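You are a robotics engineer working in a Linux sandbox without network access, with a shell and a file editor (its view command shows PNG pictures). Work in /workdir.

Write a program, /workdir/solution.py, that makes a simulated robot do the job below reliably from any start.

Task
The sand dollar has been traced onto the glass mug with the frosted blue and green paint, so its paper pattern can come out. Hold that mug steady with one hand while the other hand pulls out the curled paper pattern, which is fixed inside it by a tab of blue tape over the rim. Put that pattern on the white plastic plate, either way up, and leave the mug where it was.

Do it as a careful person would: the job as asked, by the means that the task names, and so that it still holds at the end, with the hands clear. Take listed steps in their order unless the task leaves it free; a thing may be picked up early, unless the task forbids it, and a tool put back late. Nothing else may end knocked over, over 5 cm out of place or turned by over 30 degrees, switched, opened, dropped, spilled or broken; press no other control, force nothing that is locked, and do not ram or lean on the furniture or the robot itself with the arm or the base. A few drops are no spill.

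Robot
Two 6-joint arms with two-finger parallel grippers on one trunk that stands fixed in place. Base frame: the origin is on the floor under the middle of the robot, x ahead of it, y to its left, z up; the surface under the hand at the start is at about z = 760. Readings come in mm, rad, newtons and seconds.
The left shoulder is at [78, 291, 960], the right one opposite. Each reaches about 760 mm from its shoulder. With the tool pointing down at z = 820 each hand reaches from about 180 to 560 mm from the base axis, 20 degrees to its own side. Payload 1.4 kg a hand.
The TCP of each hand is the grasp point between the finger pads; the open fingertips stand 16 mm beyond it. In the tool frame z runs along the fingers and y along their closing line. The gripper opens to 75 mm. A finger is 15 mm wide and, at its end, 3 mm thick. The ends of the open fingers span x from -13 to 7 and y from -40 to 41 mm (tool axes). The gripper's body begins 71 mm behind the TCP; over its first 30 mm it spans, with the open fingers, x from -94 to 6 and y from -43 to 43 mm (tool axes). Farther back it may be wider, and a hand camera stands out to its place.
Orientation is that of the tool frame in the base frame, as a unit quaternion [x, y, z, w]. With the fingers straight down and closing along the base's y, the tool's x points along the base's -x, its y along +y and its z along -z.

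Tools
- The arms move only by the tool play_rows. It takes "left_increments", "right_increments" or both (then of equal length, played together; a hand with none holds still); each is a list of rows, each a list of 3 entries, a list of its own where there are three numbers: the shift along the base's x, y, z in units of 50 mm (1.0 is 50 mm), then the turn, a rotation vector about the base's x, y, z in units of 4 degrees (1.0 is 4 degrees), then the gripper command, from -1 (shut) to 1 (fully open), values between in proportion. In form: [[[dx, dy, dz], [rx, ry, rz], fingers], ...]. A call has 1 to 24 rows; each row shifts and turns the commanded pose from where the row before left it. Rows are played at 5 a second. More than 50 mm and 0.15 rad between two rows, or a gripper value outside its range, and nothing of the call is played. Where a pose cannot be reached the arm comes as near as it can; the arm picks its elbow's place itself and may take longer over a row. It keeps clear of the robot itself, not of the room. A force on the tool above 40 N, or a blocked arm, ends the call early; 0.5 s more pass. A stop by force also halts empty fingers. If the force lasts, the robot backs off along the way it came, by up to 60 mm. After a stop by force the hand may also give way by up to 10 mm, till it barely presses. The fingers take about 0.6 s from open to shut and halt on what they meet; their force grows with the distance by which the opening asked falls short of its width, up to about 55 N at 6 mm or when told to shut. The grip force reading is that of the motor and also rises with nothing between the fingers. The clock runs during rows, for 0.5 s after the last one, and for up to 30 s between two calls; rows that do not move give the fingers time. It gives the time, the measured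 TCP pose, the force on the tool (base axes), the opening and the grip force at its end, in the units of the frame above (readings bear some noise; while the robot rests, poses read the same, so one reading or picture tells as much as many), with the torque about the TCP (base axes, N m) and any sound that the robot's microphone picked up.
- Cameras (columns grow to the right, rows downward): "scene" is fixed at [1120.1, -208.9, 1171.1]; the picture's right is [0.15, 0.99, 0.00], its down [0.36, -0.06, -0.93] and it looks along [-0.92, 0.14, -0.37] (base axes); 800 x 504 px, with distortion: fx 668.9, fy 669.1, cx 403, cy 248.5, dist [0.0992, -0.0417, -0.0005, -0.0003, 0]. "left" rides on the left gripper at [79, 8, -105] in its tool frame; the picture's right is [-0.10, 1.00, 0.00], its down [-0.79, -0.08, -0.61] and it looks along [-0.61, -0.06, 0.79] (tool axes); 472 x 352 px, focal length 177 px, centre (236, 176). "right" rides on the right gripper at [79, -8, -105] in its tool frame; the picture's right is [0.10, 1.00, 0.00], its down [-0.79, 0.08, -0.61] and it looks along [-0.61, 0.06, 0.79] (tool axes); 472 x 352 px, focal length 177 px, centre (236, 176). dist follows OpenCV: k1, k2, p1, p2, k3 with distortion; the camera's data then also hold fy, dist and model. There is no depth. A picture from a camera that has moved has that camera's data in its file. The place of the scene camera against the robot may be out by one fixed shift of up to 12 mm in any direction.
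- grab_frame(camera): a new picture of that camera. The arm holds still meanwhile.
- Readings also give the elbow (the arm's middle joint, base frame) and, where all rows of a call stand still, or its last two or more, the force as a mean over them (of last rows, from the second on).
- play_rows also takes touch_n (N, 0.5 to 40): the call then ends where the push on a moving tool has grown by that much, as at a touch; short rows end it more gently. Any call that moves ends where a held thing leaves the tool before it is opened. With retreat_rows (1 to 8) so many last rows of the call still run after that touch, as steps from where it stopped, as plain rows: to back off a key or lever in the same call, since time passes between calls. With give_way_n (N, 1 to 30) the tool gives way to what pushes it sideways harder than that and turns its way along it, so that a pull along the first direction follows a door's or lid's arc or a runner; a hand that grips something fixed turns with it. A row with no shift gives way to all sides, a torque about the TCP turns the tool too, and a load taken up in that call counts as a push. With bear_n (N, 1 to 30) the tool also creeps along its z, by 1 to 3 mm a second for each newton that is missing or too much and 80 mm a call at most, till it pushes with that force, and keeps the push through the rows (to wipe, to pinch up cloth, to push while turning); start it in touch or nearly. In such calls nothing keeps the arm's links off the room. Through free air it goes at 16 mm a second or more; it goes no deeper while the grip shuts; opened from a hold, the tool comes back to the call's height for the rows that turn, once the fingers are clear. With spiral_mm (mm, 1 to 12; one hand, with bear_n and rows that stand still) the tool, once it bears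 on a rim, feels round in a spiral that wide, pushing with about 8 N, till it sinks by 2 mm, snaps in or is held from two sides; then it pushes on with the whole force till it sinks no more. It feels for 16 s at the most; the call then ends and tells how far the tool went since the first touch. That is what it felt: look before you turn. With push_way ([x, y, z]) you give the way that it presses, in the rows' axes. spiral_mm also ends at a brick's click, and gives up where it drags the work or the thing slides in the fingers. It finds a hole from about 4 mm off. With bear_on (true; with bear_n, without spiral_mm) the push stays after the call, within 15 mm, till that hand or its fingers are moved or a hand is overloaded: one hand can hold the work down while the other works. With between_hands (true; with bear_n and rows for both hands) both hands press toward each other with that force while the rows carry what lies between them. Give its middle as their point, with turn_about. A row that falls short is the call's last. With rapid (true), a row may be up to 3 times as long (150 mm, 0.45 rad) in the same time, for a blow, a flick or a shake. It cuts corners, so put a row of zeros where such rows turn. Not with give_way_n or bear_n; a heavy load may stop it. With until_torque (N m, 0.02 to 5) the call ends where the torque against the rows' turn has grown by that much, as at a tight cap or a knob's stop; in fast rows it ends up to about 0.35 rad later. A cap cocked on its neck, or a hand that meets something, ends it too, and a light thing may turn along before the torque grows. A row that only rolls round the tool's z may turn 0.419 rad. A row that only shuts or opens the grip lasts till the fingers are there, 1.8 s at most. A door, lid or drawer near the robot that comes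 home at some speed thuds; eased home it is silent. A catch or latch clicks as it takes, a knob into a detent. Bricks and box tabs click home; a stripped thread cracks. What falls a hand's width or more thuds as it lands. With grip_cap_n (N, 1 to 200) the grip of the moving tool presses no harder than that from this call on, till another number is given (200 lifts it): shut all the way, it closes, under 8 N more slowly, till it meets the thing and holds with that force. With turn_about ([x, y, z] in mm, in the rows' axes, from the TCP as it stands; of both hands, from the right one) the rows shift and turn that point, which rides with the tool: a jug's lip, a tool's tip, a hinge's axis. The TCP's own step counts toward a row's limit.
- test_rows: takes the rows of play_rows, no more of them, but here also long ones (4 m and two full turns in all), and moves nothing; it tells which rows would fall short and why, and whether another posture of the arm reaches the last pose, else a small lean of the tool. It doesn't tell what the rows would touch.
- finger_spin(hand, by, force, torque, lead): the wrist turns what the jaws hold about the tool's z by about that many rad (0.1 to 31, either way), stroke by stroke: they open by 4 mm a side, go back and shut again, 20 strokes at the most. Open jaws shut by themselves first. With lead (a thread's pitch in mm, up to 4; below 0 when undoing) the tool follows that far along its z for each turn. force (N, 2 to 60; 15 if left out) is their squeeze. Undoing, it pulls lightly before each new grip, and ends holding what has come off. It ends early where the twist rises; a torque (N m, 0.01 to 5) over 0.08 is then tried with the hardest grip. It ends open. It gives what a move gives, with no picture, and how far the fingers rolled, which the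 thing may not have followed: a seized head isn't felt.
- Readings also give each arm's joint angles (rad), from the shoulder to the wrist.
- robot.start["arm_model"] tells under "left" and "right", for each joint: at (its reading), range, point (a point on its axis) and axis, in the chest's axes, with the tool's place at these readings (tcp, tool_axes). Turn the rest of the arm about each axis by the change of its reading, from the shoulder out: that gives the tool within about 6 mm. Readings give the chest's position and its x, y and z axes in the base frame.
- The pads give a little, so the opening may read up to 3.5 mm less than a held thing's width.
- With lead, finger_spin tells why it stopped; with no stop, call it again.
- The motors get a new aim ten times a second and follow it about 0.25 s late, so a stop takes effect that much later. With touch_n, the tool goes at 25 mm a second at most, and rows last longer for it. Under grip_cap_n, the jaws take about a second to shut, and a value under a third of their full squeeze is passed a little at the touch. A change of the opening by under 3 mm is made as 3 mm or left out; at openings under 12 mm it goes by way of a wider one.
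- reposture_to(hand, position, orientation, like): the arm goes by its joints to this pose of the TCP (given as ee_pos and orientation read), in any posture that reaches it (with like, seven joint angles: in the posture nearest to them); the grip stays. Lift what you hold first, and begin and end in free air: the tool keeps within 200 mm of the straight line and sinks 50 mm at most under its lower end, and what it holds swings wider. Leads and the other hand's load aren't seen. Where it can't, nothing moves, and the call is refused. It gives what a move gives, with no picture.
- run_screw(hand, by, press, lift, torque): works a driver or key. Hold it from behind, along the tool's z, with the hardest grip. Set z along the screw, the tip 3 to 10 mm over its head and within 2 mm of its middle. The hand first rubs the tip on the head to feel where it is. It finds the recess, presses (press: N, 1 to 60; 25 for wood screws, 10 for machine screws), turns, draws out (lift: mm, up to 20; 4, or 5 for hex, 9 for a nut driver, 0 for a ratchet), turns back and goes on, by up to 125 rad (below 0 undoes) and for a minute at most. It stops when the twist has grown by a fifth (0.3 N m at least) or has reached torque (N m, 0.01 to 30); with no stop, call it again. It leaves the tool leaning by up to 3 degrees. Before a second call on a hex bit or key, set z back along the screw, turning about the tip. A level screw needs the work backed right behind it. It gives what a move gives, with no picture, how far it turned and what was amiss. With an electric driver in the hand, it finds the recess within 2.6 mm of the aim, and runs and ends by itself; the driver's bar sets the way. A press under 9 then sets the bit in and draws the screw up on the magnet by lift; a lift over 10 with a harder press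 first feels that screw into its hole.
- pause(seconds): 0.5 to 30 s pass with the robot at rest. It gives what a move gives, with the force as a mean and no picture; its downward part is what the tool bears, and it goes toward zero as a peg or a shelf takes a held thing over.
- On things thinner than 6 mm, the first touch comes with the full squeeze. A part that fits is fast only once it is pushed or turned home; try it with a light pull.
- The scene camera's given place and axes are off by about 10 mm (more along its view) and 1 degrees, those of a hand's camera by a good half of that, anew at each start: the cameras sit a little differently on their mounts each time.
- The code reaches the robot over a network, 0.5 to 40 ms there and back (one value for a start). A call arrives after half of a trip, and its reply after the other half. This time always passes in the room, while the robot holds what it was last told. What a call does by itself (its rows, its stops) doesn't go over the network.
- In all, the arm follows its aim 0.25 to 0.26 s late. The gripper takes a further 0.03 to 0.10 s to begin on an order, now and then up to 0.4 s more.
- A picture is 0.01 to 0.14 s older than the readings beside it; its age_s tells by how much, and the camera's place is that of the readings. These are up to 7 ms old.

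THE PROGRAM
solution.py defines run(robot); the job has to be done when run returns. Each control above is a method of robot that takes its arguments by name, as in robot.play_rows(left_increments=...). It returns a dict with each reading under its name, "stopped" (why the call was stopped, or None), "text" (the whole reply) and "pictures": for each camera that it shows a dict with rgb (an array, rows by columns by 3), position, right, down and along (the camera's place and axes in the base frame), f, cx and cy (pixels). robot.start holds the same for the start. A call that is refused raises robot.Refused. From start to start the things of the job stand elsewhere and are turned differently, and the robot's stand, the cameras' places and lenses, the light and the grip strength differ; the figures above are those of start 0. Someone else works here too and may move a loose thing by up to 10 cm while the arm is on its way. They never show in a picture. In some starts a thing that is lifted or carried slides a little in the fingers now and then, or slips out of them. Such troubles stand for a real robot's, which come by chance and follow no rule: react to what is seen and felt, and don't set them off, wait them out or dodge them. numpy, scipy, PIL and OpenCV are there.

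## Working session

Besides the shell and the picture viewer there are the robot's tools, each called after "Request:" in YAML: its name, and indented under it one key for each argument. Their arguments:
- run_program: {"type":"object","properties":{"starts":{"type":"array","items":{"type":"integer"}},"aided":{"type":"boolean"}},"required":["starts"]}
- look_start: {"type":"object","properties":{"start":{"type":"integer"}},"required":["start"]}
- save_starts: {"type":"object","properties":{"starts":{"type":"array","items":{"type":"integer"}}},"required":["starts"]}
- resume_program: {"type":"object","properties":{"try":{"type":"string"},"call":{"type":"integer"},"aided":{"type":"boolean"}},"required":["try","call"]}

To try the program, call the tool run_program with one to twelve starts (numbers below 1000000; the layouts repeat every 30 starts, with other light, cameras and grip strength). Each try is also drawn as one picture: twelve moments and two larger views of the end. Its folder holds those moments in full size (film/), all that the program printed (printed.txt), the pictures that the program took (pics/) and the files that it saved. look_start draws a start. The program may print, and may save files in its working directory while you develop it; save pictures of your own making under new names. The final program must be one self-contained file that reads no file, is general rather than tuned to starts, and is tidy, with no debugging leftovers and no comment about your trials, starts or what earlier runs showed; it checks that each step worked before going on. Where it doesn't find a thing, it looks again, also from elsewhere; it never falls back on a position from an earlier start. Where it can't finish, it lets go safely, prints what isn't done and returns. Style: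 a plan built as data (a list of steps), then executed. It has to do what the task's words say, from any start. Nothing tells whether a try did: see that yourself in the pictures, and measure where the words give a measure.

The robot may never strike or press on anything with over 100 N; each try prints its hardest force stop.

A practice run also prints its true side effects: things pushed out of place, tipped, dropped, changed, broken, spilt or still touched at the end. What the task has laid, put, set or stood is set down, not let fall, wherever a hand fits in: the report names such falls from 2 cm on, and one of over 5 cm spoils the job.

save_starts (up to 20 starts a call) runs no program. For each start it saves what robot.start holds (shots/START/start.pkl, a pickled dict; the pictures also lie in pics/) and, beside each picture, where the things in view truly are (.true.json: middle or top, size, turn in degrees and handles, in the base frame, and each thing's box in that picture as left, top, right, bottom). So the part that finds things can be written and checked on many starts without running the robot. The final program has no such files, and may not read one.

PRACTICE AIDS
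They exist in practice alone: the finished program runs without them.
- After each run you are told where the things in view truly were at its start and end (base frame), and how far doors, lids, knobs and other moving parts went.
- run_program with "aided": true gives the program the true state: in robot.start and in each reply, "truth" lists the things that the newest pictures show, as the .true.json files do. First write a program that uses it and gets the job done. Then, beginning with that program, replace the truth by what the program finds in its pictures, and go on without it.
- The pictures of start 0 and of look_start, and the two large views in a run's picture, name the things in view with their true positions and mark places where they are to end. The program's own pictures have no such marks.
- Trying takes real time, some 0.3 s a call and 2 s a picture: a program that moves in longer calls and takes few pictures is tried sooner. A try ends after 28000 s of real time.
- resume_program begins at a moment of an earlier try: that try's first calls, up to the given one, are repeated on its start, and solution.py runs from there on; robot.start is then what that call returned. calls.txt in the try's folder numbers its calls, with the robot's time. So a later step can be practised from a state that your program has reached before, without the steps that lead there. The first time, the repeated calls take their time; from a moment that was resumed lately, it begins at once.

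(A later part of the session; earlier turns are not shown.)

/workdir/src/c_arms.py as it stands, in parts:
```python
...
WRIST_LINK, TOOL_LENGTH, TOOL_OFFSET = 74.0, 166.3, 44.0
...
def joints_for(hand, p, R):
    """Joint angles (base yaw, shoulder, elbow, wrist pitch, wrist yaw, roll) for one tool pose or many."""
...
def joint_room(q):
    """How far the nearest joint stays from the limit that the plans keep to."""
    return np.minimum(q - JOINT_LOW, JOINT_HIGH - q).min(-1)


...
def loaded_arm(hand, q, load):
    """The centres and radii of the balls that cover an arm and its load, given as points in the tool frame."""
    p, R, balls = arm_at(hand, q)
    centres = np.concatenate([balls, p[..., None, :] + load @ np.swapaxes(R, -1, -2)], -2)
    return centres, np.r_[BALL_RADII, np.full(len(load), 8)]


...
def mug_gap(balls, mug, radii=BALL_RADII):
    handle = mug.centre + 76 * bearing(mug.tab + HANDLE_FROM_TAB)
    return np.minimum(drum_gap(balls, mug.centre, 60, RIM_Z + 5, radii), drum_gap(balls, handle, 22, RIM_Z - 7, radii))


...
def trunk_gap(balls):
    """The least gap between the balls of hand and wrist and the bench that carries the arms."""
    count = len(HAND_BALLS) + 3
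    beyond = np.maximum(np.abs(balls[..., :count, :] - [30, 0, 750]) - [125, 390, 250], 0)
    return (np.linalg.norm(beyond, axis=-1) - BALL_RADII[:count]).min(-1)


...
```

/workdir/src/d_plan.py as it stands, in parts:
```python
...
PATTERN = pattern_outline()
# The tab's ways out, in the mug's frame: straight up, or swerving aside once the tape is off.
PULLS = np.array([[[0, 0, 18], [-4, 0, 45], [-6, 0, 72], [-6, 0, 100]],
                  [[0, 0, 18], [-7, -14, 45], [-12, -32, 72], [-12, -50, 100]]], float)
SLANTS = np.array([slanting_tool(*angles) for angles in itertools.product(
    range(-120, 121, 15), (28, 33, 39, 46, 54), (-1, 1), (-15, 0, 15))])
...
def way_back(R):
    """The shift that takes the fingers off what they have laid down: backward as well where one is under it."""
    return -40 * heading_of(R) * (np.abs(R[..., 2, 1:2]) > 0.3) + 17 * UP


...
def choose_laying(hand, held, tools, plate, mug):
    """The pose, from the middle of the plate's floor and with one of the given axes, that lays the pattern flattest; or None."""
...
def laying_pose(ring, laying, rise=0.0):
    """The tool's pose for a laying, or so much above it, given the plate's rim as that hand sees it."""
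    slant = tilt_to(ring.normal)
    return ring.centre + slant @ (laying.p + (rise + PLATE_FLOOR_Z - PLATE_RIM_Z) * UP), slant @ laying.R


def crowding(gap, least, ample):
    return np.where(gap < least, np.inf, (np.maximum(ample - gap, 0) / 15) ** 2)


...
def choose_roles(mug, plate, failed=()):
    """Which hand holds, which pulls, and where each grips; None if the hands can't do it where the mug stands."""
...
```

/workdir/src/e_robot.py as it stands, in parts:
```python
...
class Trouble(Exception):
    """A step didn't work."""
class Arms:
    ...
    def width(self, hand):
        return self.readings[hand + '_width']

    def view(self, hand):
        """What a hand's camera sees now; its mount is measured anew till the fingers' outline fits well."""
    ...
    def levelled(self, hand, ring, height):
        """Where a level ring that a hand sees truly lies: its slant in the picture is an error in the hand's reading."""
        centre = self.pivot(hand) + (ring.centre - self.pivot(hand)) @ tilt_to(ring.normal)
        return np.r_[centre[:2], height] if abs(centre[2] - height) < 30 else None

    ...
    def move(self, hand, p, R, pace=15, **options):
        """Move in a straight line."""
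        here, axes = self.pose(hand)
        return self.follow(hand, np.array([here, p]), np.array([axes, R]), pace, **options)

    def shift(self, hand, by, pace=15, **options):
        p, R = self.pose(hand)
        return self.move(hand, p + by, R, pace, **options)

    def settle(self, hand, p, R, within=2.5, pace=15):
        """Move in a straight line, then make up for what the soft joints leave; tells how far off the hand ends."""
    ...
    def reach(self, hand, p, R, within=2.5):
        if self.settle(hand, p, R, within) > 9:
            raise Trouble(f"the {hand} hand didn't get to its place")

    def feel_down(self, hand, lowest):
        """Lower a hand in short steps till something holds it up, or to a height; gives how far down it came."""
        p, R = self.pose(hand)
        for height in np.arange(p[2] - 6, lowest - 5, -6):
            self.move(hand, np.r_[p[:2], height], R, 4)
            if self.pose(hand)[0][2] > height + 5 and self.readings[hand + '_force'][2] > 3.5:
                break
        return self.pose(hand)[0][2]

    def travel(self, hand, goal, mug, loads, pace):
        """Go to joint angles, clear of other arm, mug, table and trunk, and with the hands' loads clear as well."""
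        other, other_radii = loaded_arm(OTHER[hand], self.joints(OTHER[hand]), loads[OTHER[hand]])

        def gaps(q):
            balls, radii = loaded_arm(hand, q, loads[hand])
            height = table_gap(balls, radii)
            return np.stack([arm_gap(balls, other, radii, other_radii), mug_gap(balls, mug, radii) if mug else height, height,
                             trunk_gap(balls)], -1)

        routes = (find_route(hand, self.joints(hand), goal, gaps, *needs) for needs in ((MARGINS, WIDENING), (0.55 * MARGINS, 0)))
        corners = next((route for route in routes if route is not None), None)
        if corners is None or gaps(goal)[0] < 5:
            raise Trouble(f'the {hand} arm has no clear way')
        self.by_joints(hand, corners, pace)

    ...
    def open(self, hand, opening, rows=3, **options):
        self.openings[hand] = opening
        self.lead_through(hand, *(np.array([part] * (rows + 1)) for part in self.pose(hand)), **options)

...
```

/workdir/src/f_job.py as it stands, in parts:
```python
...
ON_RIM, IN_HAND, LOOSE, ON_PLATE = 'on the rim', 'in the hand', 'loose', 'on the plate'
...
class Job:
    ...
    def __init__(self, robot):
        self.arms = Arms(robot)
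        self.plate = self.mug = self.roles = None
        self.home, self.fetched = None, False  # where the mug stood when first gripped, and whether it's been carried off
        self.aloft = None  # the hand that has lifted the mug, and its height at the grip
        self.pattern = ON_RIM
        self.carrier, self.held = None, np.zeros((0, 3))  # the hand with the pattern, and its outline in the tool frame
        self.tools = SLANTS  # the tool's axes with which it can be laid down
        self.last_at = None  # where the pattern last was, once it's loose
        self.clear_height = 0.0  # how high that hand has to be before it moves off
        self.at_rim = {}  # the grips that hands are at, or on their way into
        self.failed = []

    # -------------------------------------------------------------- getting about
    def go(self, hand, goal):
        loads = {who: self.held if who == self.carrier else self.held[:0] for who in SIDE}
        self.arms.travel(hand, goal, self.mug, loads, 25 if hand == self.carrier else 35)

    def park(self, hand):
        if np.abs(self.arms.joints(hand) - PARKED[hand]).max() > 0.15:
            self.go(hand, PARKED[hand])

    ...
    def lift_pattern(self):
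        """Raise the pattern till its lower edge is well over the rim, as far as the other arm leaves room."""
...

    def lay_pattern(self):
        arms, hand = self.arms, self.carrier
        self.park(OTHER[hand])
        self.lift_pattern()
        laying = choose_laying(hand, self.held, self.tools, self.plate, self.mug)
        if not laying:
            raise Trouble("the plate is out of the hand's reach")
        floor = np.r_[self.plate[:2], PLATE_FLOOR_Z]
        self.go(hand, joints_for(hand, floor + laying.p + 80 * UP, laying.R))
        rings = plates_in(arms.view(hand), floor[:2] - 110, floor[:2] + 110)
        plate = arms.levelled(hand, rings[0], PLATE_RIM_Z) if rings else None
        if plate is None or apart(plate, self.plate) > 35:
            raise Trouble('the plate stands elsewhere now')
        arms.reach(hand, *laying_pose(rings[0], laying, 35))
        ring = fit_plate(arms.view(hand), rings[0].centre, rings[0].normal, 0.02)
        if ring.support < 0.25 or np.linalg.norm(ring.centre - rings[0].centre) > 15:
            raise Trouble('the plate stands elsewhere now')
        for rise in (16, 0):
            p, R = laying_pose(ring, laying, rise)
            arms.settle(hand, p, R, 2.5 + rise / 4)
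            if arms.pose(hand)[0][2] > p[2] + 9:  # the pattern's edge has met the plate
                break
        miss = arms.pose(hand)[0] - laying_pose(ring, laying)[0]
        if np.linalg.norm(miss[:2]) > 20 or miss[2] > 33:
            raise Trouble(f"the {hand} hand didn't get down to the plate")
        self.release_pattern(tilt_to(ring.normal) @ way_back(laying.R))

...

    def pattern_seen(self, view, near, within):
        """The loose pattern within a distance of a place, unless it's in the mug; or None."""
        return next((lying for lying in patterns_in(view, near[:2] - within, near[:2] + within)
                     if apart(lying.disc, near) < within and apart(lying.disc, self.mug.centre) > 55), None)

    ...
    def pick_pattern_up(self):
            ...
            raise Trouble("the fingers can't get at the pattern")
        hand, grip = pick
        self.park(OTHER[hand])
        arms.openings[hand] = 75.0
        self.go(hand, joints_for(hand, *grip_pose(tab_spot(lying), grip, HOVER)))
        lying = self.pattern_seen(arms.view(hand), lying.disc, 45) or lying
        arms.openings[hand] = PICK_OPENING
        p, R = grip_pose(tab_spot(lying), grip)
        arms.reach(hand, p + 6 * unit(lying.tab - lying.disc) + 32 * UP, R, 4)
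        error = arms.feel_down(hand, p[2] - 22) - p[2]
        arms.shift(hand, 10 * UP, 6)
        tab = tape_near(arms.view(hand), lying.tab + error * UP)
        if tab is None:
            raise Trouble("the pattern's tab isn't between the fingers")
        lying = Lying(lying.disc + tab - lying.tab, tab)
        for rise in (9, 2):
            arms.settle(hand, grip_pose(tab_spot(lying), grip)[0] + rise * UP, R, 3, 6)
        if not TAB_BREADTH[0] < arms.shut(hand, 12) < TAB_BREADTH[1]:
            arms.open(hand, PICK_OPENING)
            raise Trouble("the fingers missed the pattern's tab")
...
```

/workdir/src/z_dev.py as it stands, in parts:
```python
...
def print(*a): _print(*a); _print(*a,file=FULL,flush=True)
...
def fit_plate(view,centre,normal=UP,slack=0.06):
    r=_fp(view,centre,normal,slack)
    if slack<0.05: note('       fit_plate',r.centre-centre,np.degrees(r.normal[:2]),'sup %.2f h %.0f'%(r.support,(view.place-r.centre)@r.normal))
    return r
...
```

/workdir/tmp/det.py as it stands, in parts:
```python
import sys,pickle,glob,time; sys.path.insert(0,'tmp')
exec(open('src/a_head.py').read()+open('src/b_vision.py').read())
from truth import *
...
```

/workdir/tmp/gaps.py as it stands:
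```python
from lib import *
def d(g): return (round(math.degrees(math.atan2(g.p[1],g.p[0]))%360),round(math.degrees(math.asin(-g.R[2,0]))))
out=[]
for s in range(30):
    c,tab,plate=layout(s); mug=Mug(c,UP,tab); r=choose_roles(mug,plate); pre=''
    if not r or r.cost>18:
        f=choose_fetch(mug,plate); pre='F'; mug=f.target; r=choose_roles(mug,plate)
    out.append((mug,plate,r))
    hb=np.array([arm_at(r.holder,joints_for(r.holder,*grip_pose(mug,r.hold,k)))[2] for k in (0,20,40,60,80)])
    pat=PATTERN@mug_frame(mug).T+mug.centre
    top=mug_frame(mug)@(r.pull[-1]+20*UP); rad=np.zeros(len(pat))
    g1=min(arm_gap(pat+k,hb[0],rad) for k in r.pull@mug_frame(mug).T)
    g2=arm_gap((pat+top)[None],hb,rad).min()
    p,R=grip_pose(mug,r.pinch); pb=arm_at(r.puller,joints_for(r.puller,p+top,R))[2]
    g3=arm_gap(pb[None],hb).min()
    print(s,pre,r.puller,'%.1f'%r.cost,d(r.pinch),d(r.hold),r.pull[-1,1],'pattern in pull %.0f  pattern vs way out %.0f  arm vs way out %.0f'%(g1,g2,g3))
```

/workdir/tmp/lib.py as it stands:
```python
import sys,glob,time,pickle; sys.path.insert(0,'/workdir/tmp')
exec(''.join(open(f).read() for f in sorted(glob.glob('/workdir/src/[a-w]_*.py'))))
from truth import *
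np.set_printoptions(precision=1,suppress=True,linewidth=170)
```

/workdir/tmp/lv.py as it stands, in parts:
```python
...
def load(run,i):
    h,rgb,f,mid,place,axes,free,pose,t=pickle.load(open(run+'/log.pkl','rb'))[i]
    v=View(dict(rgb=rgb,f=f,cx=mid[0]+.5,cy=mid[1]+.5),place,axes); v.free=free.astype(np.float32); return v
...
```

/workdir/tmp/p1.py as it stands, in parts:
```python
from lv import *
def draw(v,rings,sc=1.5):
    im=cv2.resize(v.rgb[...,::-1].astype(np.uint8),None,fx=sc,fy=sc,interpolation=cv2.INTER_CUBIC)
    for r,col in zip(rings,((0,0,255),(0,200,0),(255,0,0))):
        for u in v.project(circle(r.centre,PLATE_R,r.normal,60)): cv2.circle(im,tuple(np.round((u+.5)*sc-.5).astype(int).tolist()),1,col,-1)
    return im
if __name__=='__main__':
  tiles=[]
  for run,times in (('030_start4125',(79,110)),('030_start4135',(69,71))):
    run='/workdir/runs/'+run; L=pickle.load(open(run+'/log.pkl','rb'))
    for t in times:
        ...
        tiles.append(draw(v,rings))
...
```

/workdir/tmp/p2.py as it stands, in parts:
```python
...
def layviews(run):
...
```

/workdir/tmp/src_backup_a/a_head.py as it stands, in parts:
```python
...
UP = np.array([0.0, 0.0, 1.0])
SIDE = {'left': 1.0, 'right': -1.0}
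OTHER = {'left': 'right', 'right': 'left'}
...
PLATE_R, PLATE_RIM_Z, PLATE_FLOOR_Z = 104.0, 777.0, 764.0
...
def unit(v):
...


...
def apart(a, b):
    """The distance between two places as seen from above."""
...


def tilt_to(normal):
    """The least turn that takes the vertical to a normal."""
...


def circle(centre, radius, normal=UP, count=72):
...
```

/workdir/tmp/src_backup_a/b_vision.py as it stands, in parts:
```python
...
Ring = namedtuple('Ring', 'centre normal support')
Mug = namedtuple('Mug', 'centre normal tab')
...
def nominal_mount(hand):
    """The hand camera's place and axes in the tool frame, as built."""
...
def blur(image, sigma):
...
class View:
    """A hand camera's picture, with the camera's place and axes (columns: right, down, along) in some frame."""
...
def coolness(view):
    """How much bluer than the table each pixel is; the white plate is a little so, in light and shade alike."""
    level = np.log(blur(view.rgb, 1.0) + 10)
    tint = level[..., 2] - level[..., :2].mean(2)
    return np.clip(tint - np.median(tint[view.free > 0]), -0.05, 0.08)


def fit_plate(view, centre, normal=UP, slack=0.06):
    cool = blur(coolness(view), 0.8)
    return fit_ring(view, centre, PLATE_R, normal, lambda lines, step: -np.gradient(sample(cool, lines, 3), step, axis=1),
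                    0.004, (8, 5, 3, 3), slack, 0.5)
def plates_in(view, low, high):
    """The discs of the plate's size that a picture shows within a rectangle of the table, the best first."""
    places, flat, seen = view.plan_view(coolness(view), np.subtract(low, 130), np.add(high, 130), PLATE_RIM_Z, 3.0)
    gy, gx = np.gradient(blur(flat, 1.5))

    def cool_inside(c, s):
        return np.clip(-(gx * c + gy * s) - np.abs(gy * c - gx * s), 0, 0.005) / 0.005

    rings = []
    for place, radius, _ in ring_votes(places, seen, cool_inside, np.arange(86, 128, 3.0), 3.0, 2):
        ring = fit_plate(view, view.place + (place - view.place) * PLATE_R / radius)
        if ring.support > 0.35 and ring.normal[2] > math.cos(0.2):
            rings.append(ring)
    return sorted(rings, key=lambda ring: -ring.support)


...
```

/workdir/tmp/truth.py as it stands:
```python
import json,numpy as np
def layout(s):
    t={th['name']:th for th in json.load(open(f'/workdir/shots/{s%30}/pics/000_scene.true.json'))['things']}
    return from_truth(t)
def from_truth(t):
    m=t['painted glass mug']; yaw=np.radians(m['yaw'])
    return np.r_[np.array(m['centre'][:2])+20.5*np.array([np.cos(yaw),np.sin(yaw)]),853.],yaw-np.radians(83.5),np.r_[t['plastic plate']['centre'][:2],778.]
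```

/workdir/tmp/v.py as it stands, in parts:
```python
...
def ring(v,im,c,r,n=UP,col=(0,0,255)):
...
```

View /workdir/z.png

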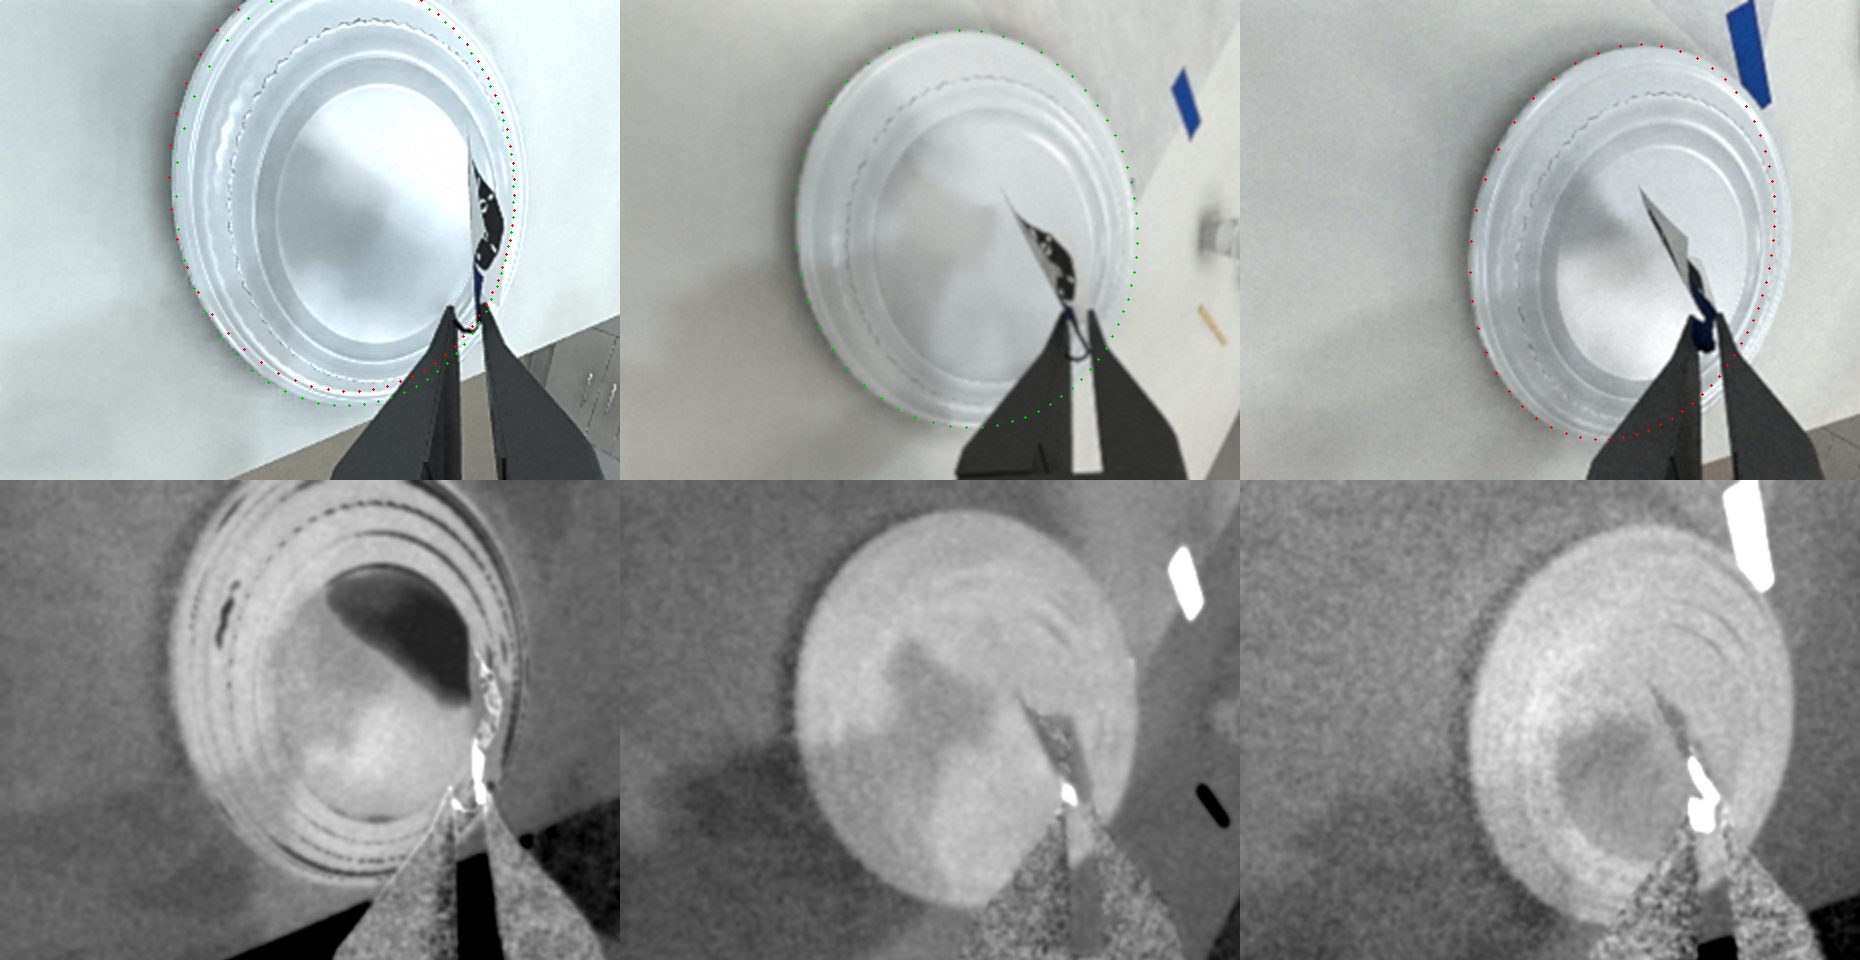

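```bash
cd /workdir; ls runs/030_start4123/film runs/030_start4135/film; sed -n '/hold the mug/,/lay the pat/p' runs/030_start4123/full.txt | cut -c1-170; python - <<'EOF'
import cv2,numpy as np,glob
rows=[]
for r in ('030_start4123','030_start4135'):
    fs=sorted(glob.glob('runs/%s/film/*.png'%r))[4:9]
    rows.append(np.hstack([cv2.resize(cv2.imread(f)[60:380,170:620],(380,270),interpolation=cv2.INTER_AREA) for f in fs]))
cv2.imwrite('z.png',np.vstack(rows))
EOF
```

```text
runs/030_start4123/film:
00_0s.png
01_12s.png
02_17s.png
03_29s.png
04_35s.png
05_51s.png
06_56s.png
07_71s.png
08_76s.png
09_92s.png
10_99s.png
11_110s.png

runs/030_start4135/film:
00_0s.png
01_5s.png
02_20s.png
03_26s.png
04_34s.png
05_48s.png
06_54s.png
07_71s.png
08_77s.png
09_83s.png
10_100s.png
11_103s.png
t12 hold the mug
           t17 joints left 2 at [ 297.5  464.1 1045. ] miss [-3.2 -0.6  0.1]
           t20 joints right 2 at [506.5  32.3 942.2] miss [-0.2  0.2 -0.1]
       rim #9 [-4.6 12.7  0. ] [ 1.  -0.4] sup 0.59 h 129 -5
           t22 move right [501.7  46.6 913.3] miss [1.9 2.2 2.7] [ 0.2 -0.6  0.2] q [ 60  82 101  73  35 -47] [-2.9, -2.6, -0.6]
       rim #10 [1.3 0.2 0.2] [ 1.  -0.4] sup 0.60 h 100 -1
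           t25 move right [504.2  51.4 888.5] miss [-0.3  0.3 -0.5] [ 0.2  0.2 -0. ] q [ 60  84 107  64  34 -43] [0.4, -1.1, 2.3]
       rim #11 [ 0.5 -0.3 -0.1] [1. 0.] sup 0.55 h 72 -1
           t29 move right [507.7  59.4 851.6] miss [-0.7 -0.7  0.5] [ 0.1 -0.  -0.2] q [ 61  91 110  55  33 -43] [4.1, 1.4, 3.1]
    t32 shut right 4.9 26.8 [506.4  59.1 847.6]
t32 pull the pattern out
           t35 joints left 2 at [386.5  83.6 948.1] miss [ 1.8 -0.4  0.8]
       rim #12 [ 5.4 -9.  20.6] [-4.4  3.4] sup 0.59 h 95 None
           t39 move left [394.1  67.  934.3] miss [-1.6  1.2 -2.6] [0.1 0.3 0.1] q [-49  -3 237 -20 -35  25] [-1.5, 2.2, 1.2]
       rim #13 [-5.3  3.5  1. ] [-3.2  3.1] sup 0.45 h 60 None
           t43 move left [402.1  55.1 906.3] miss [-0.1 -0.4 -2.1] [-0.1 -0.   0.1] q [-51  10 236 -31 -34  23] [-3.6, 3.1, -0.1]
       rim #14 [-2.6  1.8 -2.3] [-1.3  2.3] sup 0.50 h 29 None
           t47 move left [410.9  42.7 876.6] miss [ 2.3 -1.1  2.1] [-0.3 -0.3 -0.2] q [-53  23 231 -36 -33  22] [-2.9, 3.3, 1.5]
           t48 move left [410.9  42.7 876.6] miss [ 0.4 -0.7  0.3] [-0.1 -0.   0.1] q [-53  23 232 -36 -32  21] [3.7, -0.6, -1.6]
    t51 shut left 11.4 22.0 [410.7  43.1 875.7]
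    t53 left [411.9  46.8 887. ] [1.3, -0.6, -4.6] 9.9 ['heard: pop']
           t53 move left [410.3  43.8 893.7] miss [ 1.6  3.  -6.7] [0.8 0.1 0.5] q [-53  19 230 -29 -31  22] [1.3, -0.6, -4.6]
           t55 move left [406.8  60.2 920. ] miss [3.  0.4 8.3] [-0.6 -1.3  0.2] q [-49   6 228 -16 -36  24] [1.0, -1.9, -3.6]
           t56 move left [399.3  78.6 946.1] miss [-1.5 -0.9  0.6] [-0.1  0.4 -0.3] q [-45  -3 227  -2 -40  27] [0.8, -1.6, -3.4]
           t58 move left [387.8  94.1 973.3] miss [-1.2  0.  -1.7] [-0.1  0.4 -0.3] q [-41 -14 225  11 -42  29] [0.4, -0.6, -2.7]
           t59 joints left 2 at [386.   95.6 998.1] miss [0.8 0.9 2.7]
t59 let go of the mug
           t62 move right [499.8  42.9 928.3] miss [-0.3 -1.2 -5.8] [-0.5 -0.   0.4] q [ 59  81 100  78  34 -44] [-1.3, 0.2, -3.3]
t62 lay the pattern on the plate
```

```bash
cd /workdir; python - <<'EOF'
import cv2,numpy as np,glob
rows=[]
for r in ('030_start4123','030_start4135'):
    fs=sorted(glob.glob('runs/%s/film/*.png'%r))[6:9]
    rows.append(np.hstack([cv2.resize(cv2.imread(f)[80:380,100:620],(650,375),interpolation=cv2.INTER_CUBIC) for f in fs]))
cv2.imwrite('z.png',np.vstack(rows))
EOF
```

```text
(no output)
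```

View /workdir/z.png

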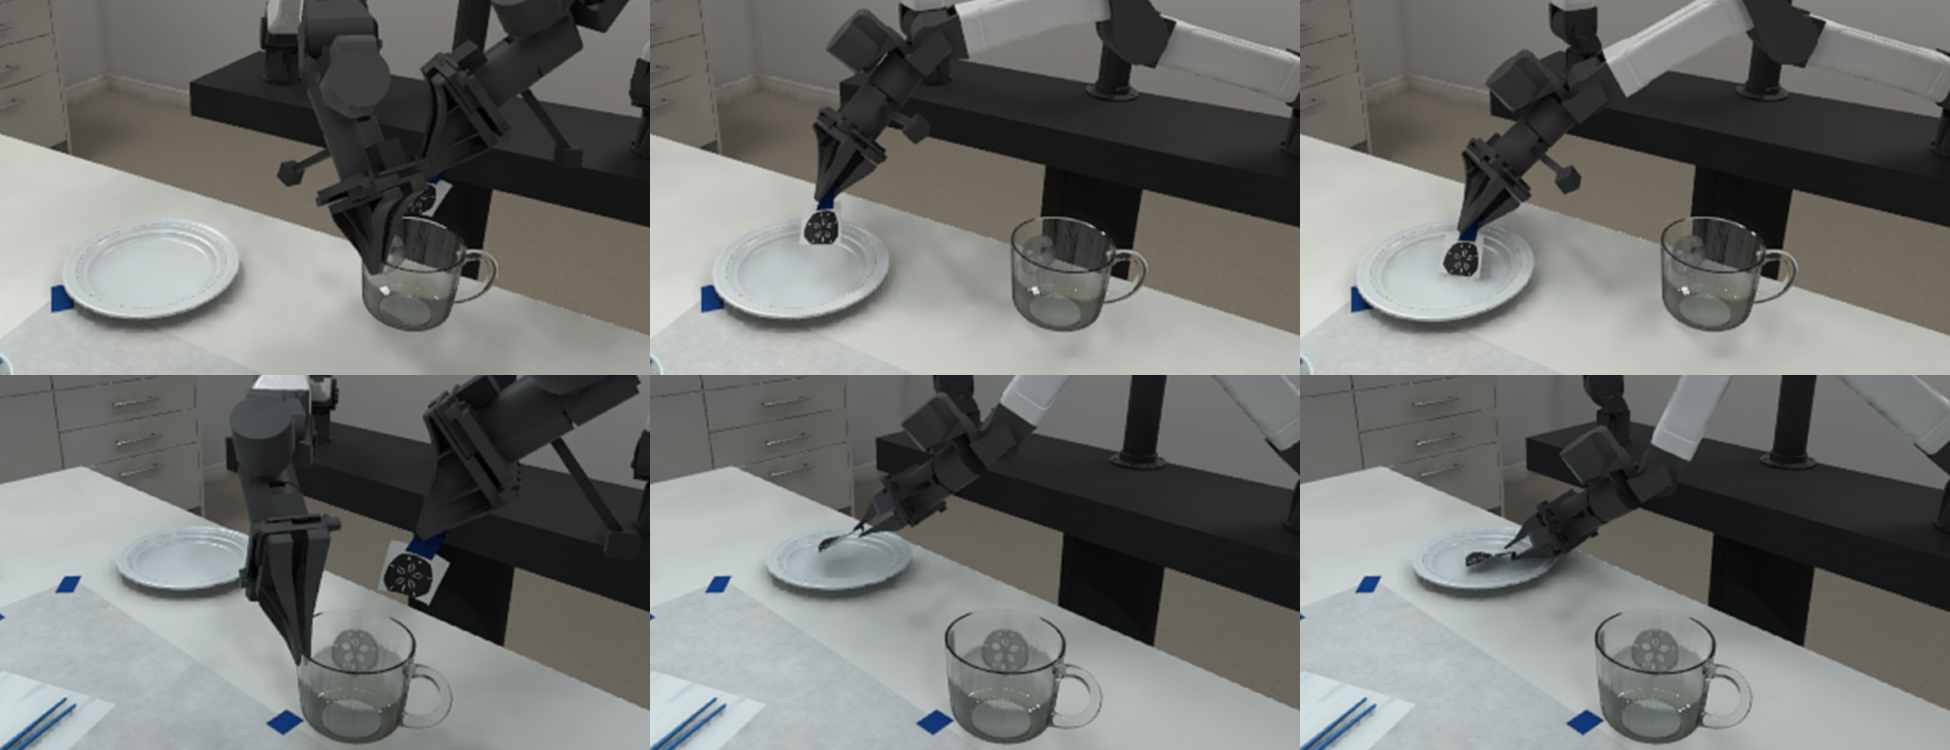

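```bash
cd /workdir/tmp; cat > p3.py <<'EOF'
from p2 import *
import multiprocessing as mp
import lib
runs=[r for r in sorted(glob.glob('/workdir/runs/0[123]*_start*')) if r.split('/')[-1][:3] in ('018','020','021','022','030')]
def cases():
    out=[]
    for run in runs:
        try: a,b,c=layviews(run)
        except Exception: continue
        L=pickle.load(open(run+'/log.pkl','rb'))
        out.append((run.split('/')[-1],L[a],L[b],c,layout(int(run.split('start')[-1])%30)[2]))
    return out
if __name__=='__main__':
    C=cases(); pickle.dump(C,open('laycases.pkl','wb')); print(len(C))
EOF
python p3.py; nproc; cat > p4.py <<'EOF'
from lib import *
import multiprocessing as mp
C=pickle.load(open('laycases.pkl','rb'))
def mk(l):
    h,rgb,f,mid,place,axes,free,pose,t=l
    v=View(dict(rgb=rgb,f=f,cx=mid[0]+.5,cy=mid[1]+.5),place,axes); v.free=free.astype(np.float32); return v
def lev(l,ring):
    p,R=l[7]; pv=p-(TOOL_LENGTH+WRIST_LINK)*R[:,2]*[1,1,0]
    return pv+(ring.centre-pv)@tilt_to(ring.normal)
def one(c):
    name,a,b,guess,true=c; t=time.time()
    rings=plates_in(mk(a),guess-110,guess+110); t=time.time()-t
    if not rings: return name,None
    r=rings[0]; r2=fit_plate(mk(b),r.centre,r.normal,0.02)
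    return name,(r.support,r2.support,np.degrees(r.normal[:2]),np.degrees(r2.normal[:2]),r2.centre-r.centre,lev(a,r)-np.r_[true[:2],777],t)
if __name__=='__main__':
    cv2.setNumThreads(1)
    R=mp.Pool(4).map(one,C)
    for n,r in R:
        if r is None: print(n,None)
        elif len(sys.argv)>1 or r[0]<0.5 or r[1]<0.4 or np.linalg.norm(r[4])>6: print(n,'%.2f %.2f'%r[:2],*r[2:6])
    ok=[r for n,r in R if r]; print(len(ok),len(R),'sup',np.mean([r[0] for r in ok]).round(3),np.mean([r[1] for r in ok]).round(3),'move',np.mean([np.linalg.norm(r[4]) for r in ok]).round(2),'lev rms',np.sqrt(np.mean([r[5]**2 for r in ok],0)),'t %.1f'%np.mean([r[6] for r in ok]))
EOF
OMP_NUM_THREADS=1 python p4.py
```

```text
40
2
018_start19 0.49 0.44 [-2.9  3.1] [-2.   5.5] [-1.7  4.3 -1.3] [-18.  -15.1  10.2]
018_start20 0.42 0.38 [-1.6 -0.3] [-1.7 -1.4] [-2.  -0.2 -2.5] [-0.1  7.3  6.8]
018_start27 0.43 0.40 [ 2.1 -2. ] [ 2.6 -2.4] [ 2.  -2.6 -2.2] [0.7 0.2 4. ]
020_start24 0.67 0.57 [ 7.8 -3.2] [3.1 0.5] [-4.4  5.5 -0.8] [ 13.4 -18.3  10.2]
021_start11 0.40 0.47 [-1.6 -2.2] [ 0.7 -2.1] [ 3.6 -1.2 -1.2] [-6.8 -2.5 -2.7]
022_start3003 0.39 0.57 [-3.3  1.3] [-2.3  7.2] [-3.1  1.1  6.3] [-22.5 -23.7  18.8]
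022_start3017 0.47 0.44 [-2.1  0.7] [-2.   0.4] [-3.4  1.7 -1.3] [-1.2  3.3 -0.1]
022_start3020 0.42 0.33 [-0.3  0.6] [-1.3 -1.2] [-0.8 -1.7 -4.3] [-0.1 11.8 15.4]
022_start3025 0.65 0.36 [-0.7  4.4] [-3.1  0. ] [-0.6  2.5 -4. ] [-9.2 -8.2  3.3]
030_start4110 0.47 0.56 [-2.9  2.2] [-3.1  2. ] [-2.9  1.5 -2.5] [-3.7 -2.8 -1.2]
030_start4118 0.48 0.50 [ 1.1 -1.4] [ 1.  -2.1] [ 1.3 -3.7 -2.3] [-0.3 -2.8  6.7]
030_start4125 0.40 0.24 [-2.6 -2.9] [-2.3 -1.1] [-1.2 -0.2  0.1] [ -3.3  -9.9 -14.4]
030_start4135 0.46 0.39 [-1.2  5.2] [-0.9  8.6] [-6.6  2.9 -5.5] [ -8.9  -8.8 -17.1]
40 40 sup 0.618 0.556 move 3.48 lev rms [7.6 7.4 6.6] t 1.0
```

```bash
cd /workdir; python - <<'EOF'
s=open('src/b_vision.py').read()
s=s.replace('''    """How much bluer than the table each pixel is; the white plate is a little so, in light and shade alike."""
    level = np.log(blur(view.rgb, 1.0) + 10)
    tint = level[..., 2] - level[..., :2].mean(2)
    return np.clip(tint - np.median(tint[view.free > 0]), -0.05, 0.08)
''','''    """How much bluer than the table each pixel is; the white plate is a little so, in light and shade alike.

    Pixels that are too bright to have a tint get that of their neighbours."""
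    level = np.log(view.rgb + 10)
    sound = (view.rgb.max(2) < 252).astype(np.float32)
    tint = (level[..., 2] - level[..., :2].mean(2)) * sound
    tint = (blur(tint, 1.0) + 0.05 * blur(tint, 6)) / (blur(sound, 1.0) + 0.05 * blur(sound, 6) + 1e-6)
    return np.clip(tint - np.median(tint[view.free * sound > 0]), -0.05, 0.08)
''')
s=s.replace('''        ring = fit_plate(view, view.place + (place - view.place) * PLATE_R / radius)
        if ring.support > 0.35 and ring.normal[2] > math.cos(0.2):
            rings.append(ring)
    return sorted(rings, key=lambda ring: -ring.support)
''','''        lean = 0.09 * unit((place - view.place) * [1, 1, 0])
        for normal in (UP, unit(UP + lean), unit(UP - lean)):
            ring = fit_plate(view, view.place + (place - view.place) * PLATE_R / radius, normal)
            if ring.support > 0.35 and ring.normal[2] > math.cos(0.2):
                rings.append(ring)
    return sorted(rings, key=lambda ring: -ring.support)
''')
open('src/b_vision.py','w').write(s)
EOF
cd tmp; OMP_NUM_THREADS=1 python p4.py
```

```text
018_start20 0.42 0.30 [-1.6 -0.3] [-2.   1.4] [-1.9 -1.2 -8.3] [0.  7.2 6.8]
018_start27 0.43 0.38 [ 1.9 -1.8] [ 2.6 -2.4] [ 2.9 -2.8 -2.5] [-0.5  0.8  4.3]
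021_start11 0.38 0.47 [-0.4 -2. ] [ 0.7 -2. ] [ 1.4 -1.2 -1.1] [-2.6 -2.1 -1.2]
022_start3017 0.47 0.41 [-2.  1.] [-1.9  0.5] [-3.1  1.4 -1.6] [-1.2  4.3  1.4]
022_start3020 0.42 0.29 [-0.4  0.4] [-1.  -0.8] [-1.5 -0.2 -3.6] [-0.  11.3 14.5]
030_start4110 0.47 0.56 [-3.   1.9] [-3.2  2.1] [-3.4  1.9 -2.1] [-3.4 -3.7 -2.8]
030_start4118 0.48 0.50 [ 1.1 -1.4] [ 1. -2.] [ 1.2 -3.7 -2.3] [-0.2 -2.6  7.1]
030_start4125 0.37 0.25 [-5.7 -9.7] [-5.1 -2.5] [-6.2 11.9  5.9] [ -3.8 -46.  -40.2]
030_start4135 0.45 0.39 [2.4 4. ] [-1.4  0.6] [-0.5  3.3  0.3] [-4.4 -9.2  3.7]
40 40 sup 0.622 0.544 move 3.56 lev rms [7.  9.4 7.7] t 1.9
```

```bash
cd /workdir/tmp; cat > p5.py <<'EOF'
from lib import *
def share(hand,p,R,plate):
    place,axes=nominal_mount(hand)
    seen=(circle(plate,PLATE_R)-p-R@place)@R@axes; uv=seen[:,:2]/np.maximum(seen[:,2:],1)*177
    return np.mean((np.abs(uv[:,0])<230)&(uv[:,1]>-170)&((uv[:,1]<-10)|(np.abs(uv[:,0])>30+0.8*uv[:,1]))&(uv[:,1]<170))
for s in range(30):
    c,tab,plate=layout(s); mug=Mug(c,UP,tab); r=choose_roles(mug,plate)
    if not r or r.cost>17: continue
    h=r.puller; held=(PATTERN-r.pinch.p)@r.pinch.R; l=choose_laying(h,held,SLANTS,plate,mug); fl=np.r_[plate[:2],PLATE_FLOOR_Z]
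    o=[]
    for back in (0,50,100,150):
        p=fl+l.p+80*UP-back*l.R@nominal_mount(h)[1][:,2]; q=joints_for(h,p,l.R); b,rad=loaded_arm(h,q,held)
        o.append('%.2f room %.2f mug %3.0f tr %3.0f'%(share(h,p,l.R,np.r_[plate[:2],777]),joint_room(q),mug_gap(b,mug,rad),trunk_gap(b)))
    print(s,h[0],' | '.join(o))
EOF
python p5.py
```

```text
0 r 0.58 room 0.40 mug 235 tr 115 | 0.85 room 0.26 mug 246 tr  72 | 1.00 room 0.17 mug 264 tr  26 | 1.00 room 0.13 mug 289 tr -19
1 r 0.81 room 0.52 mug 170 tr 129 | 0.82 room 0.41 mug 188 tr  89 | 0.79 room 0.34 mug 215 tr  54 | 0.78 room 0.31 mug 248 tr  42
2 r 0.83 room 0.48 mug 186 tr 117 | 0.81 room 0.35 mug 168 tr  89 | 0.79 room 0.26 mug 162 tr  76 | 0.78 room 0.21 mug 170 tr  79
3 l 0.72 room 0.39 mug 162 tr  92 | 0.86 room 0.34 mug 148 tr 109 | 0.85 room 0.30 mug 148 tr 128 | 0.83 room 0.25 mug 142 tr 150
4 r 0.78 room 0.49 mug 213 tr  87 | 0.97 room 0.40 mug 220 tr  42 | 0.93 room 0.36 mug 232 tr  -2 | 0.89 room 0.36 mug 249 tr  -2
5 l 0.72 room 0.58 mug 129 tr  77 | 0.96 room 0.42 mug 120 tr  29 | 1.00 room 0.29 mug 124 tr -19 | 1.00 room 0.20 mug 139 tr -23
6 r 0.78 room 0.37 mug 236 tr  64 | 0.97 room 0.20 mug 261 tr  34 | 0.93 room 0.02 mug 286 tr  30 | 0.89 room -0.15 mug 317 tr  55
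7 l 0.62 room 0.76 mug 157 tr  78 | 0.82 room 0.53 mug 154 tr  40 | 1.00 room 0.33 mug 152 tr   2 | 1.00 room 0.14 mug 152 tr -23
8 r 0.58 room 0.41 mug 303 tr  95 | 0.86 room 0.29 mug 301 tr  59 | 1.00 room 0.21 mug 305 tr  13 | 1.00 room 0.20 mug 316 tr -23
9 l 0.64 room 0.30 mug 107 tr  65 | 1.00 room 0.26 mug  95 tr  83 | 1.00 room 0.22 mug 101 tr 104 | 0.89 room 0.17 mug  90 tr 128
10 l 0.74 room 0.55 mug 230 tr 109 | 0.72 room 0.54 mug 210 tr  94 | 0.71 room 0.53 mug 194 tr  75 | 0.71 room 0.43 mug 189 tr  74
11 l 0.69 room 0.27 mug 173 tr  78 | 1.00 room 0.23 mug 164 tr 101 | 1.00 room 0.18 mug 154 tr 127 | 0.88 room 0.13 mug 144 tr 154
13 l 0.72 room 0.28 mug 122 tr 139 | 0.86 room 0.68 mug 116 tr 135 | 0.85 room 0.67 mug 127 tr 135 | 0.83 room 0.65 mug 118 tr 140
14 r 0.76 room 0.43 mug 159 tr  78 | 0.72 room 0.40 mug 168 tr  36 | 0.71 room 0.39 mug 186 tr   2 | 0.69 room 0.25 mug 213 tr  20
15 r 0.58 room 0.39 mug 296 tr 117 | 0.86 room 0.20 mug 277 tr  74 | 1.00 room 0.04 mug 264 tr  35 | 1.00 room -0.09 mug 255 tr   8
16 l 0.89 room 0.40 mug 143 tr  97 | 0.92 room 0.34 mug 129 tr 115 | 0.89 room 0.28 mug 110 tr 132 | 0.88 room 0.22 mug 108 tr 155
18 r 0.79 room 0.50 mug 193 tr 111 | 0.78 room 0.41 mug 178 tr  77 | 0.75 room 0.37 mug 173 tr  47 | 0.74 room 0.37 mug 180 tr  46
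19 l 0.83 room 0.30 mug 205 tr  80 | 0.81 room 0.28 mug 192 tr  84 | 0.78 room 0.26 mug 190 tr  95 | 0.76 room 0.23 mug 174 tr 111
21 l 0.81 room 0.16 mug 162 tr  63 | 0.79 room 0.13 mug 157 tr  78 | 0.78 room 0.10 mug 141 tr  98 | 0.75 room 0.06 mug 140 tr 122
22 r 1.00 room 0.37 mug 148 tr  64 | 1.00 room 0.33 mug 154 tr  19 | 1.00 room 0.31 mug 167 tr -23 | 0.85 room 0.31 mug 193 tr -23
23 l 0.85 room 0.65 mug  91 tr 102 | 0.94 room 0.63 mug  61 tr 116 | 0.92 room 0.59 mug  61 tr 124 | 0.90 room 0.54 mug  89 tr 138
24 l 0.69 room 0.67 mug 109 tr 108 | 0.86 room 0.65 mug  89 tr  79 | 1.00 room 0.62 mug  71 tr  50 | 1.00 room 0.48 mug  70 tr  22
25 l 0.72 room 0.15 mug 200 tr  91 | 0.86 room 0.09 mug 179 tr 117 | 0.85 room 0.02 mug 169 tr 147 | 0.83 room -0.06 mug 172 tr 178
26 l 0.78 room 0.17 mug 109 tr  63 | 0.76 room 0.15 mug 118 tr  72 | 0.72 room 0.12 mug 110 tr  86 | 0.71 room 0.09 mug 107 tr 104
27 r 0.57 room 0.50 mug 241 tr 147 | 0.83 room 0.32 mug 252 tr 105 | 1.00 room 0.17 mug 270 tr  69 | 1.00 room 0.06 mug 294 tr  26
28 r 0.58 room 0.44 mug 234 tr 111 | 0.86 room 0.28 mug 224 tr  69 | 1.00 room 0.14 mug 219 tr  37 | 1.00 room 0.06 mug 222 tr  13
29 l 0.65 room 0.60 mug 127 tr  84 | 0.85 room 0.56 mug 132 tr  36 | 1.00 room 0.51 mug 148 tr -13 | 1.00 room 0.46 mug 172 tr -23
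```

```bash
cd /workdir; python - <<'EOF'
s=open('src/f_job.py').read()
i=s.index("    def lay_pattern(self):"); j=s.index("    def pattern_seen(")
s=s[:i]+'''    def plate_ahead(self, laying):
        """The plate's rim as the hand with the pattern sees it from near its laying pose; None if it isn't seen there."""
        hand, best = self.carrier, None
        for goal in laying_lookouts(hand, self.held, laying, self.plate, self.mug):
            self.go(hand, goal)
            for ring in plates_in(self.arms.view(hand), self.plate[:2] - 110, self.plate[:2] + 110)[:1]:
                place = self.arms.levelled(hand, ring, PLATE_RIM_Z)
                if place is not None and apart(place, self.plate) < 35 and ring.support > (best.support if best else 0.42):
                    best = ring
            if best and best.support > 0.55:
                break
        return best

    def lay_pattern(self):
        """Lay the pattern on the plate by sight; by touch if that has failed twice although the plate is there."""
        arms, hand = self.arms, self.carrier
        self.park(OTHER[hand])
        self.lift_pattern()
        laying = choose_laying(hand, self.held, self.tools, self.plate, self.mug)
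        if not laying:
            raise Trouble("the plate is out of the hand's reach")
        self.layings += 1
        ring = self.plate_ahead(laying)
        if ring:
            arms.reach(hand, *laying_pose(ring, laying, 35), 4)
            closer = fit_plate(arms.view(hand), ring.centre, ring.normal, 0.02)
            moved = closer.support < 0.15 or np.linalg.norm(closer.centre - ring.centre) > 15
            if not moved or self.layings > 2:
                self.set_pattern_down(*laying_pose(closer if closer.support > 0.45 and not moved else ring, laying))
                return
        if self.layings <= 2:
            raise Trouble("the plate isn't to be seen where it stood")
        self.lay_by_touch(self.plate, laying)

    def lay_by_touch(self, spot, laying):
        level = Ring(np.r_[spot[:2], PLATE_RIM_Z], UP, 0)
        self.go(self.carrier, joints_for(self.carrier, *laying_pose(level, laying, 60)))
        self.set_pattern_down(*laying_pose(level, laying, -25))

    def set_pattern_down(self, p, R):
        """Lower the pattern to a pose or till it touches, open the fingers a little and draw them off it."""
        arms, hand = self.arms, self.carrier
        arms.lower(hand, p, R)
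        self.pattern, self.carrier, self.last_at = LOOSE, None, p
        for _ in range(2):
            arms.open(hand, arms.width(hand) + 8)
        p, R = arms.pose(hand)
        for share in (0.3, 1):
            arms.move(hand, p + share * way_back(R) + 6 * UP, R, 8)
        arms.shift(hand, 65 * UP)

    def put_pattern_aside(self):
        """Lay a pattern that can't be brought onto the plate as near to it as the hand gets."""
        for spot in np.linspace(self.plate, [330, 150 * SIDE[self.carrier], PLATE_RIM_Z], 5):
            laying = choose_laying(self.carrier, self.held, self.tools, spot, self.mug)
            if laying:
                self.lay_by_touch(spot, laying)
                return
        raise Trouble('there is no place for it')

'''+s[j:]
s=s.replace('''        self.failed = []
''','''        self.failed = []  # the grips that went wrong, as (hand, grip)
        self.layings = 0  # how often a hand has set out to lay the pattern down
''')
s=s.replace('''        error = arms.feel_down(hand, p[2] - 22) - p[2]
        arms.shift(hand, 10 * UP, 6)
''','''        error = arms.lower(hand, above - 54 * UP, R) - p[2]
        arms.shift(hand, 6 * UP, 6)
''').replace('''        arms.reach(hand, p + 6 * unit(lying.tab - lying.disc) + 32 * UP, R, 4)
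''','''        above = p + 6 * unit(lying.tab - lying.disc) + 32 * UP
        arms.reach(hand, above, R, 4)
''')
open('src/f_job.py','w').write(s)

s=open('src/e_robot.py').read()
i=s.index("    def feel_down("); j=s.index("    def travel(")
s=s[:i]+'''    def lower(self, hand, p, R):
        """Go down to a pose in short steps, or ease off what holds the hand up before; gives the least height reached."""

        def held_up(aim):
            self.move(hand, aim, R, 9)
            return self.pose(hand)[0][2] > aim[2] + 4.5

        start = self.pose(hand)[0]
        for aim in np.linspace(start, p, 2 + int(np.linalg.norm(p - start) / 8))[1:]:
            if held_up(aim) and held_up(aim):
                touching = self.pose(hand)[0]
                self.settle(hand, touching + 4 * UP, R)
                return touching[2]
        return self.pose(hand)[0][2]

'''+s[j:]
open('src/e_robot.py','w').write(s)

s=open('src/d_plan.py').read()
s=s.replace('''PULLS = np.array([[[0, 0, 18], [-4, 0, 45], [-6, 0, 72], [-6, 0, 100]],
                  [[0, 0, 18], [-7, -14, 45], [-12, -32, 72], [-12, -50, 100]]], float)''','''PULLS = np.array([[[0, 0, 20], [-4, 0, 45], [-6, 0, 72], [-6, 0, 100]],
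                  [[0, 0, 25], [-12, -10, 47], [-20, -29, 73], [-16, -52, 100]]], float)''')
s=s.replace('''def crowding(gap''','''def laying_lookouts(hand, held, laying, plate, mug):
    """Joint angles, with the tool turned as for a laying, from which that hand's camera has the plate before it."""
    along = laying.R @ nominal_mount(hand)[1][:, 2]
    for rise, back in ((85, 55), (80, 0), (140, 90)):
        q = joints_for(hand, np.r_[plate[:2], PLATE_FLOOR_Z] + laying.p + rise * UP - back * along, laying.R)
        balls, radii = loaded_arm(hand, q, held)
        if not back or (joint_room(q) > 0.03 and min(trunk_gap(balls), mug_gap(balls, mug, radii) - 15) > 25):
            yield q


def crowding(gap''')
open('src/d_plan.py','w').write(s)
EOF
./mk.sh; cd tmp; python gaps.py | grep -e '-52' -e F
```

```text
3  left 14.1 (352, 54) (122, 54) -52.0 pattern in pull 9  pattern vs way out 29  arm vs way out 62
12 F right 6.3 (357, -12) (203, 54) 0.0 pattern in pull 40  pattern vs way out 41  arm vs way out 32
13  left 10.3 (352, 54) (119, 38) -52.0 pattern in pull 11  pattern vs way out 22  arm vs way out 58
17 F right 5.4 (8, 48) (178, -10) 0.0 pattern in pull 48  pattern vs way out 48  arm vs way out 31
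20 F right 6.9 (8, 54) (208, -10) 0.0 pattern in pull 33  pattern vs way out 32  arm vs way out 30
25  left 16.0 (352, 54) (126, 62) -52.0 pattern in pull 7  pattern vs way out 30  arm vs way out 65
```

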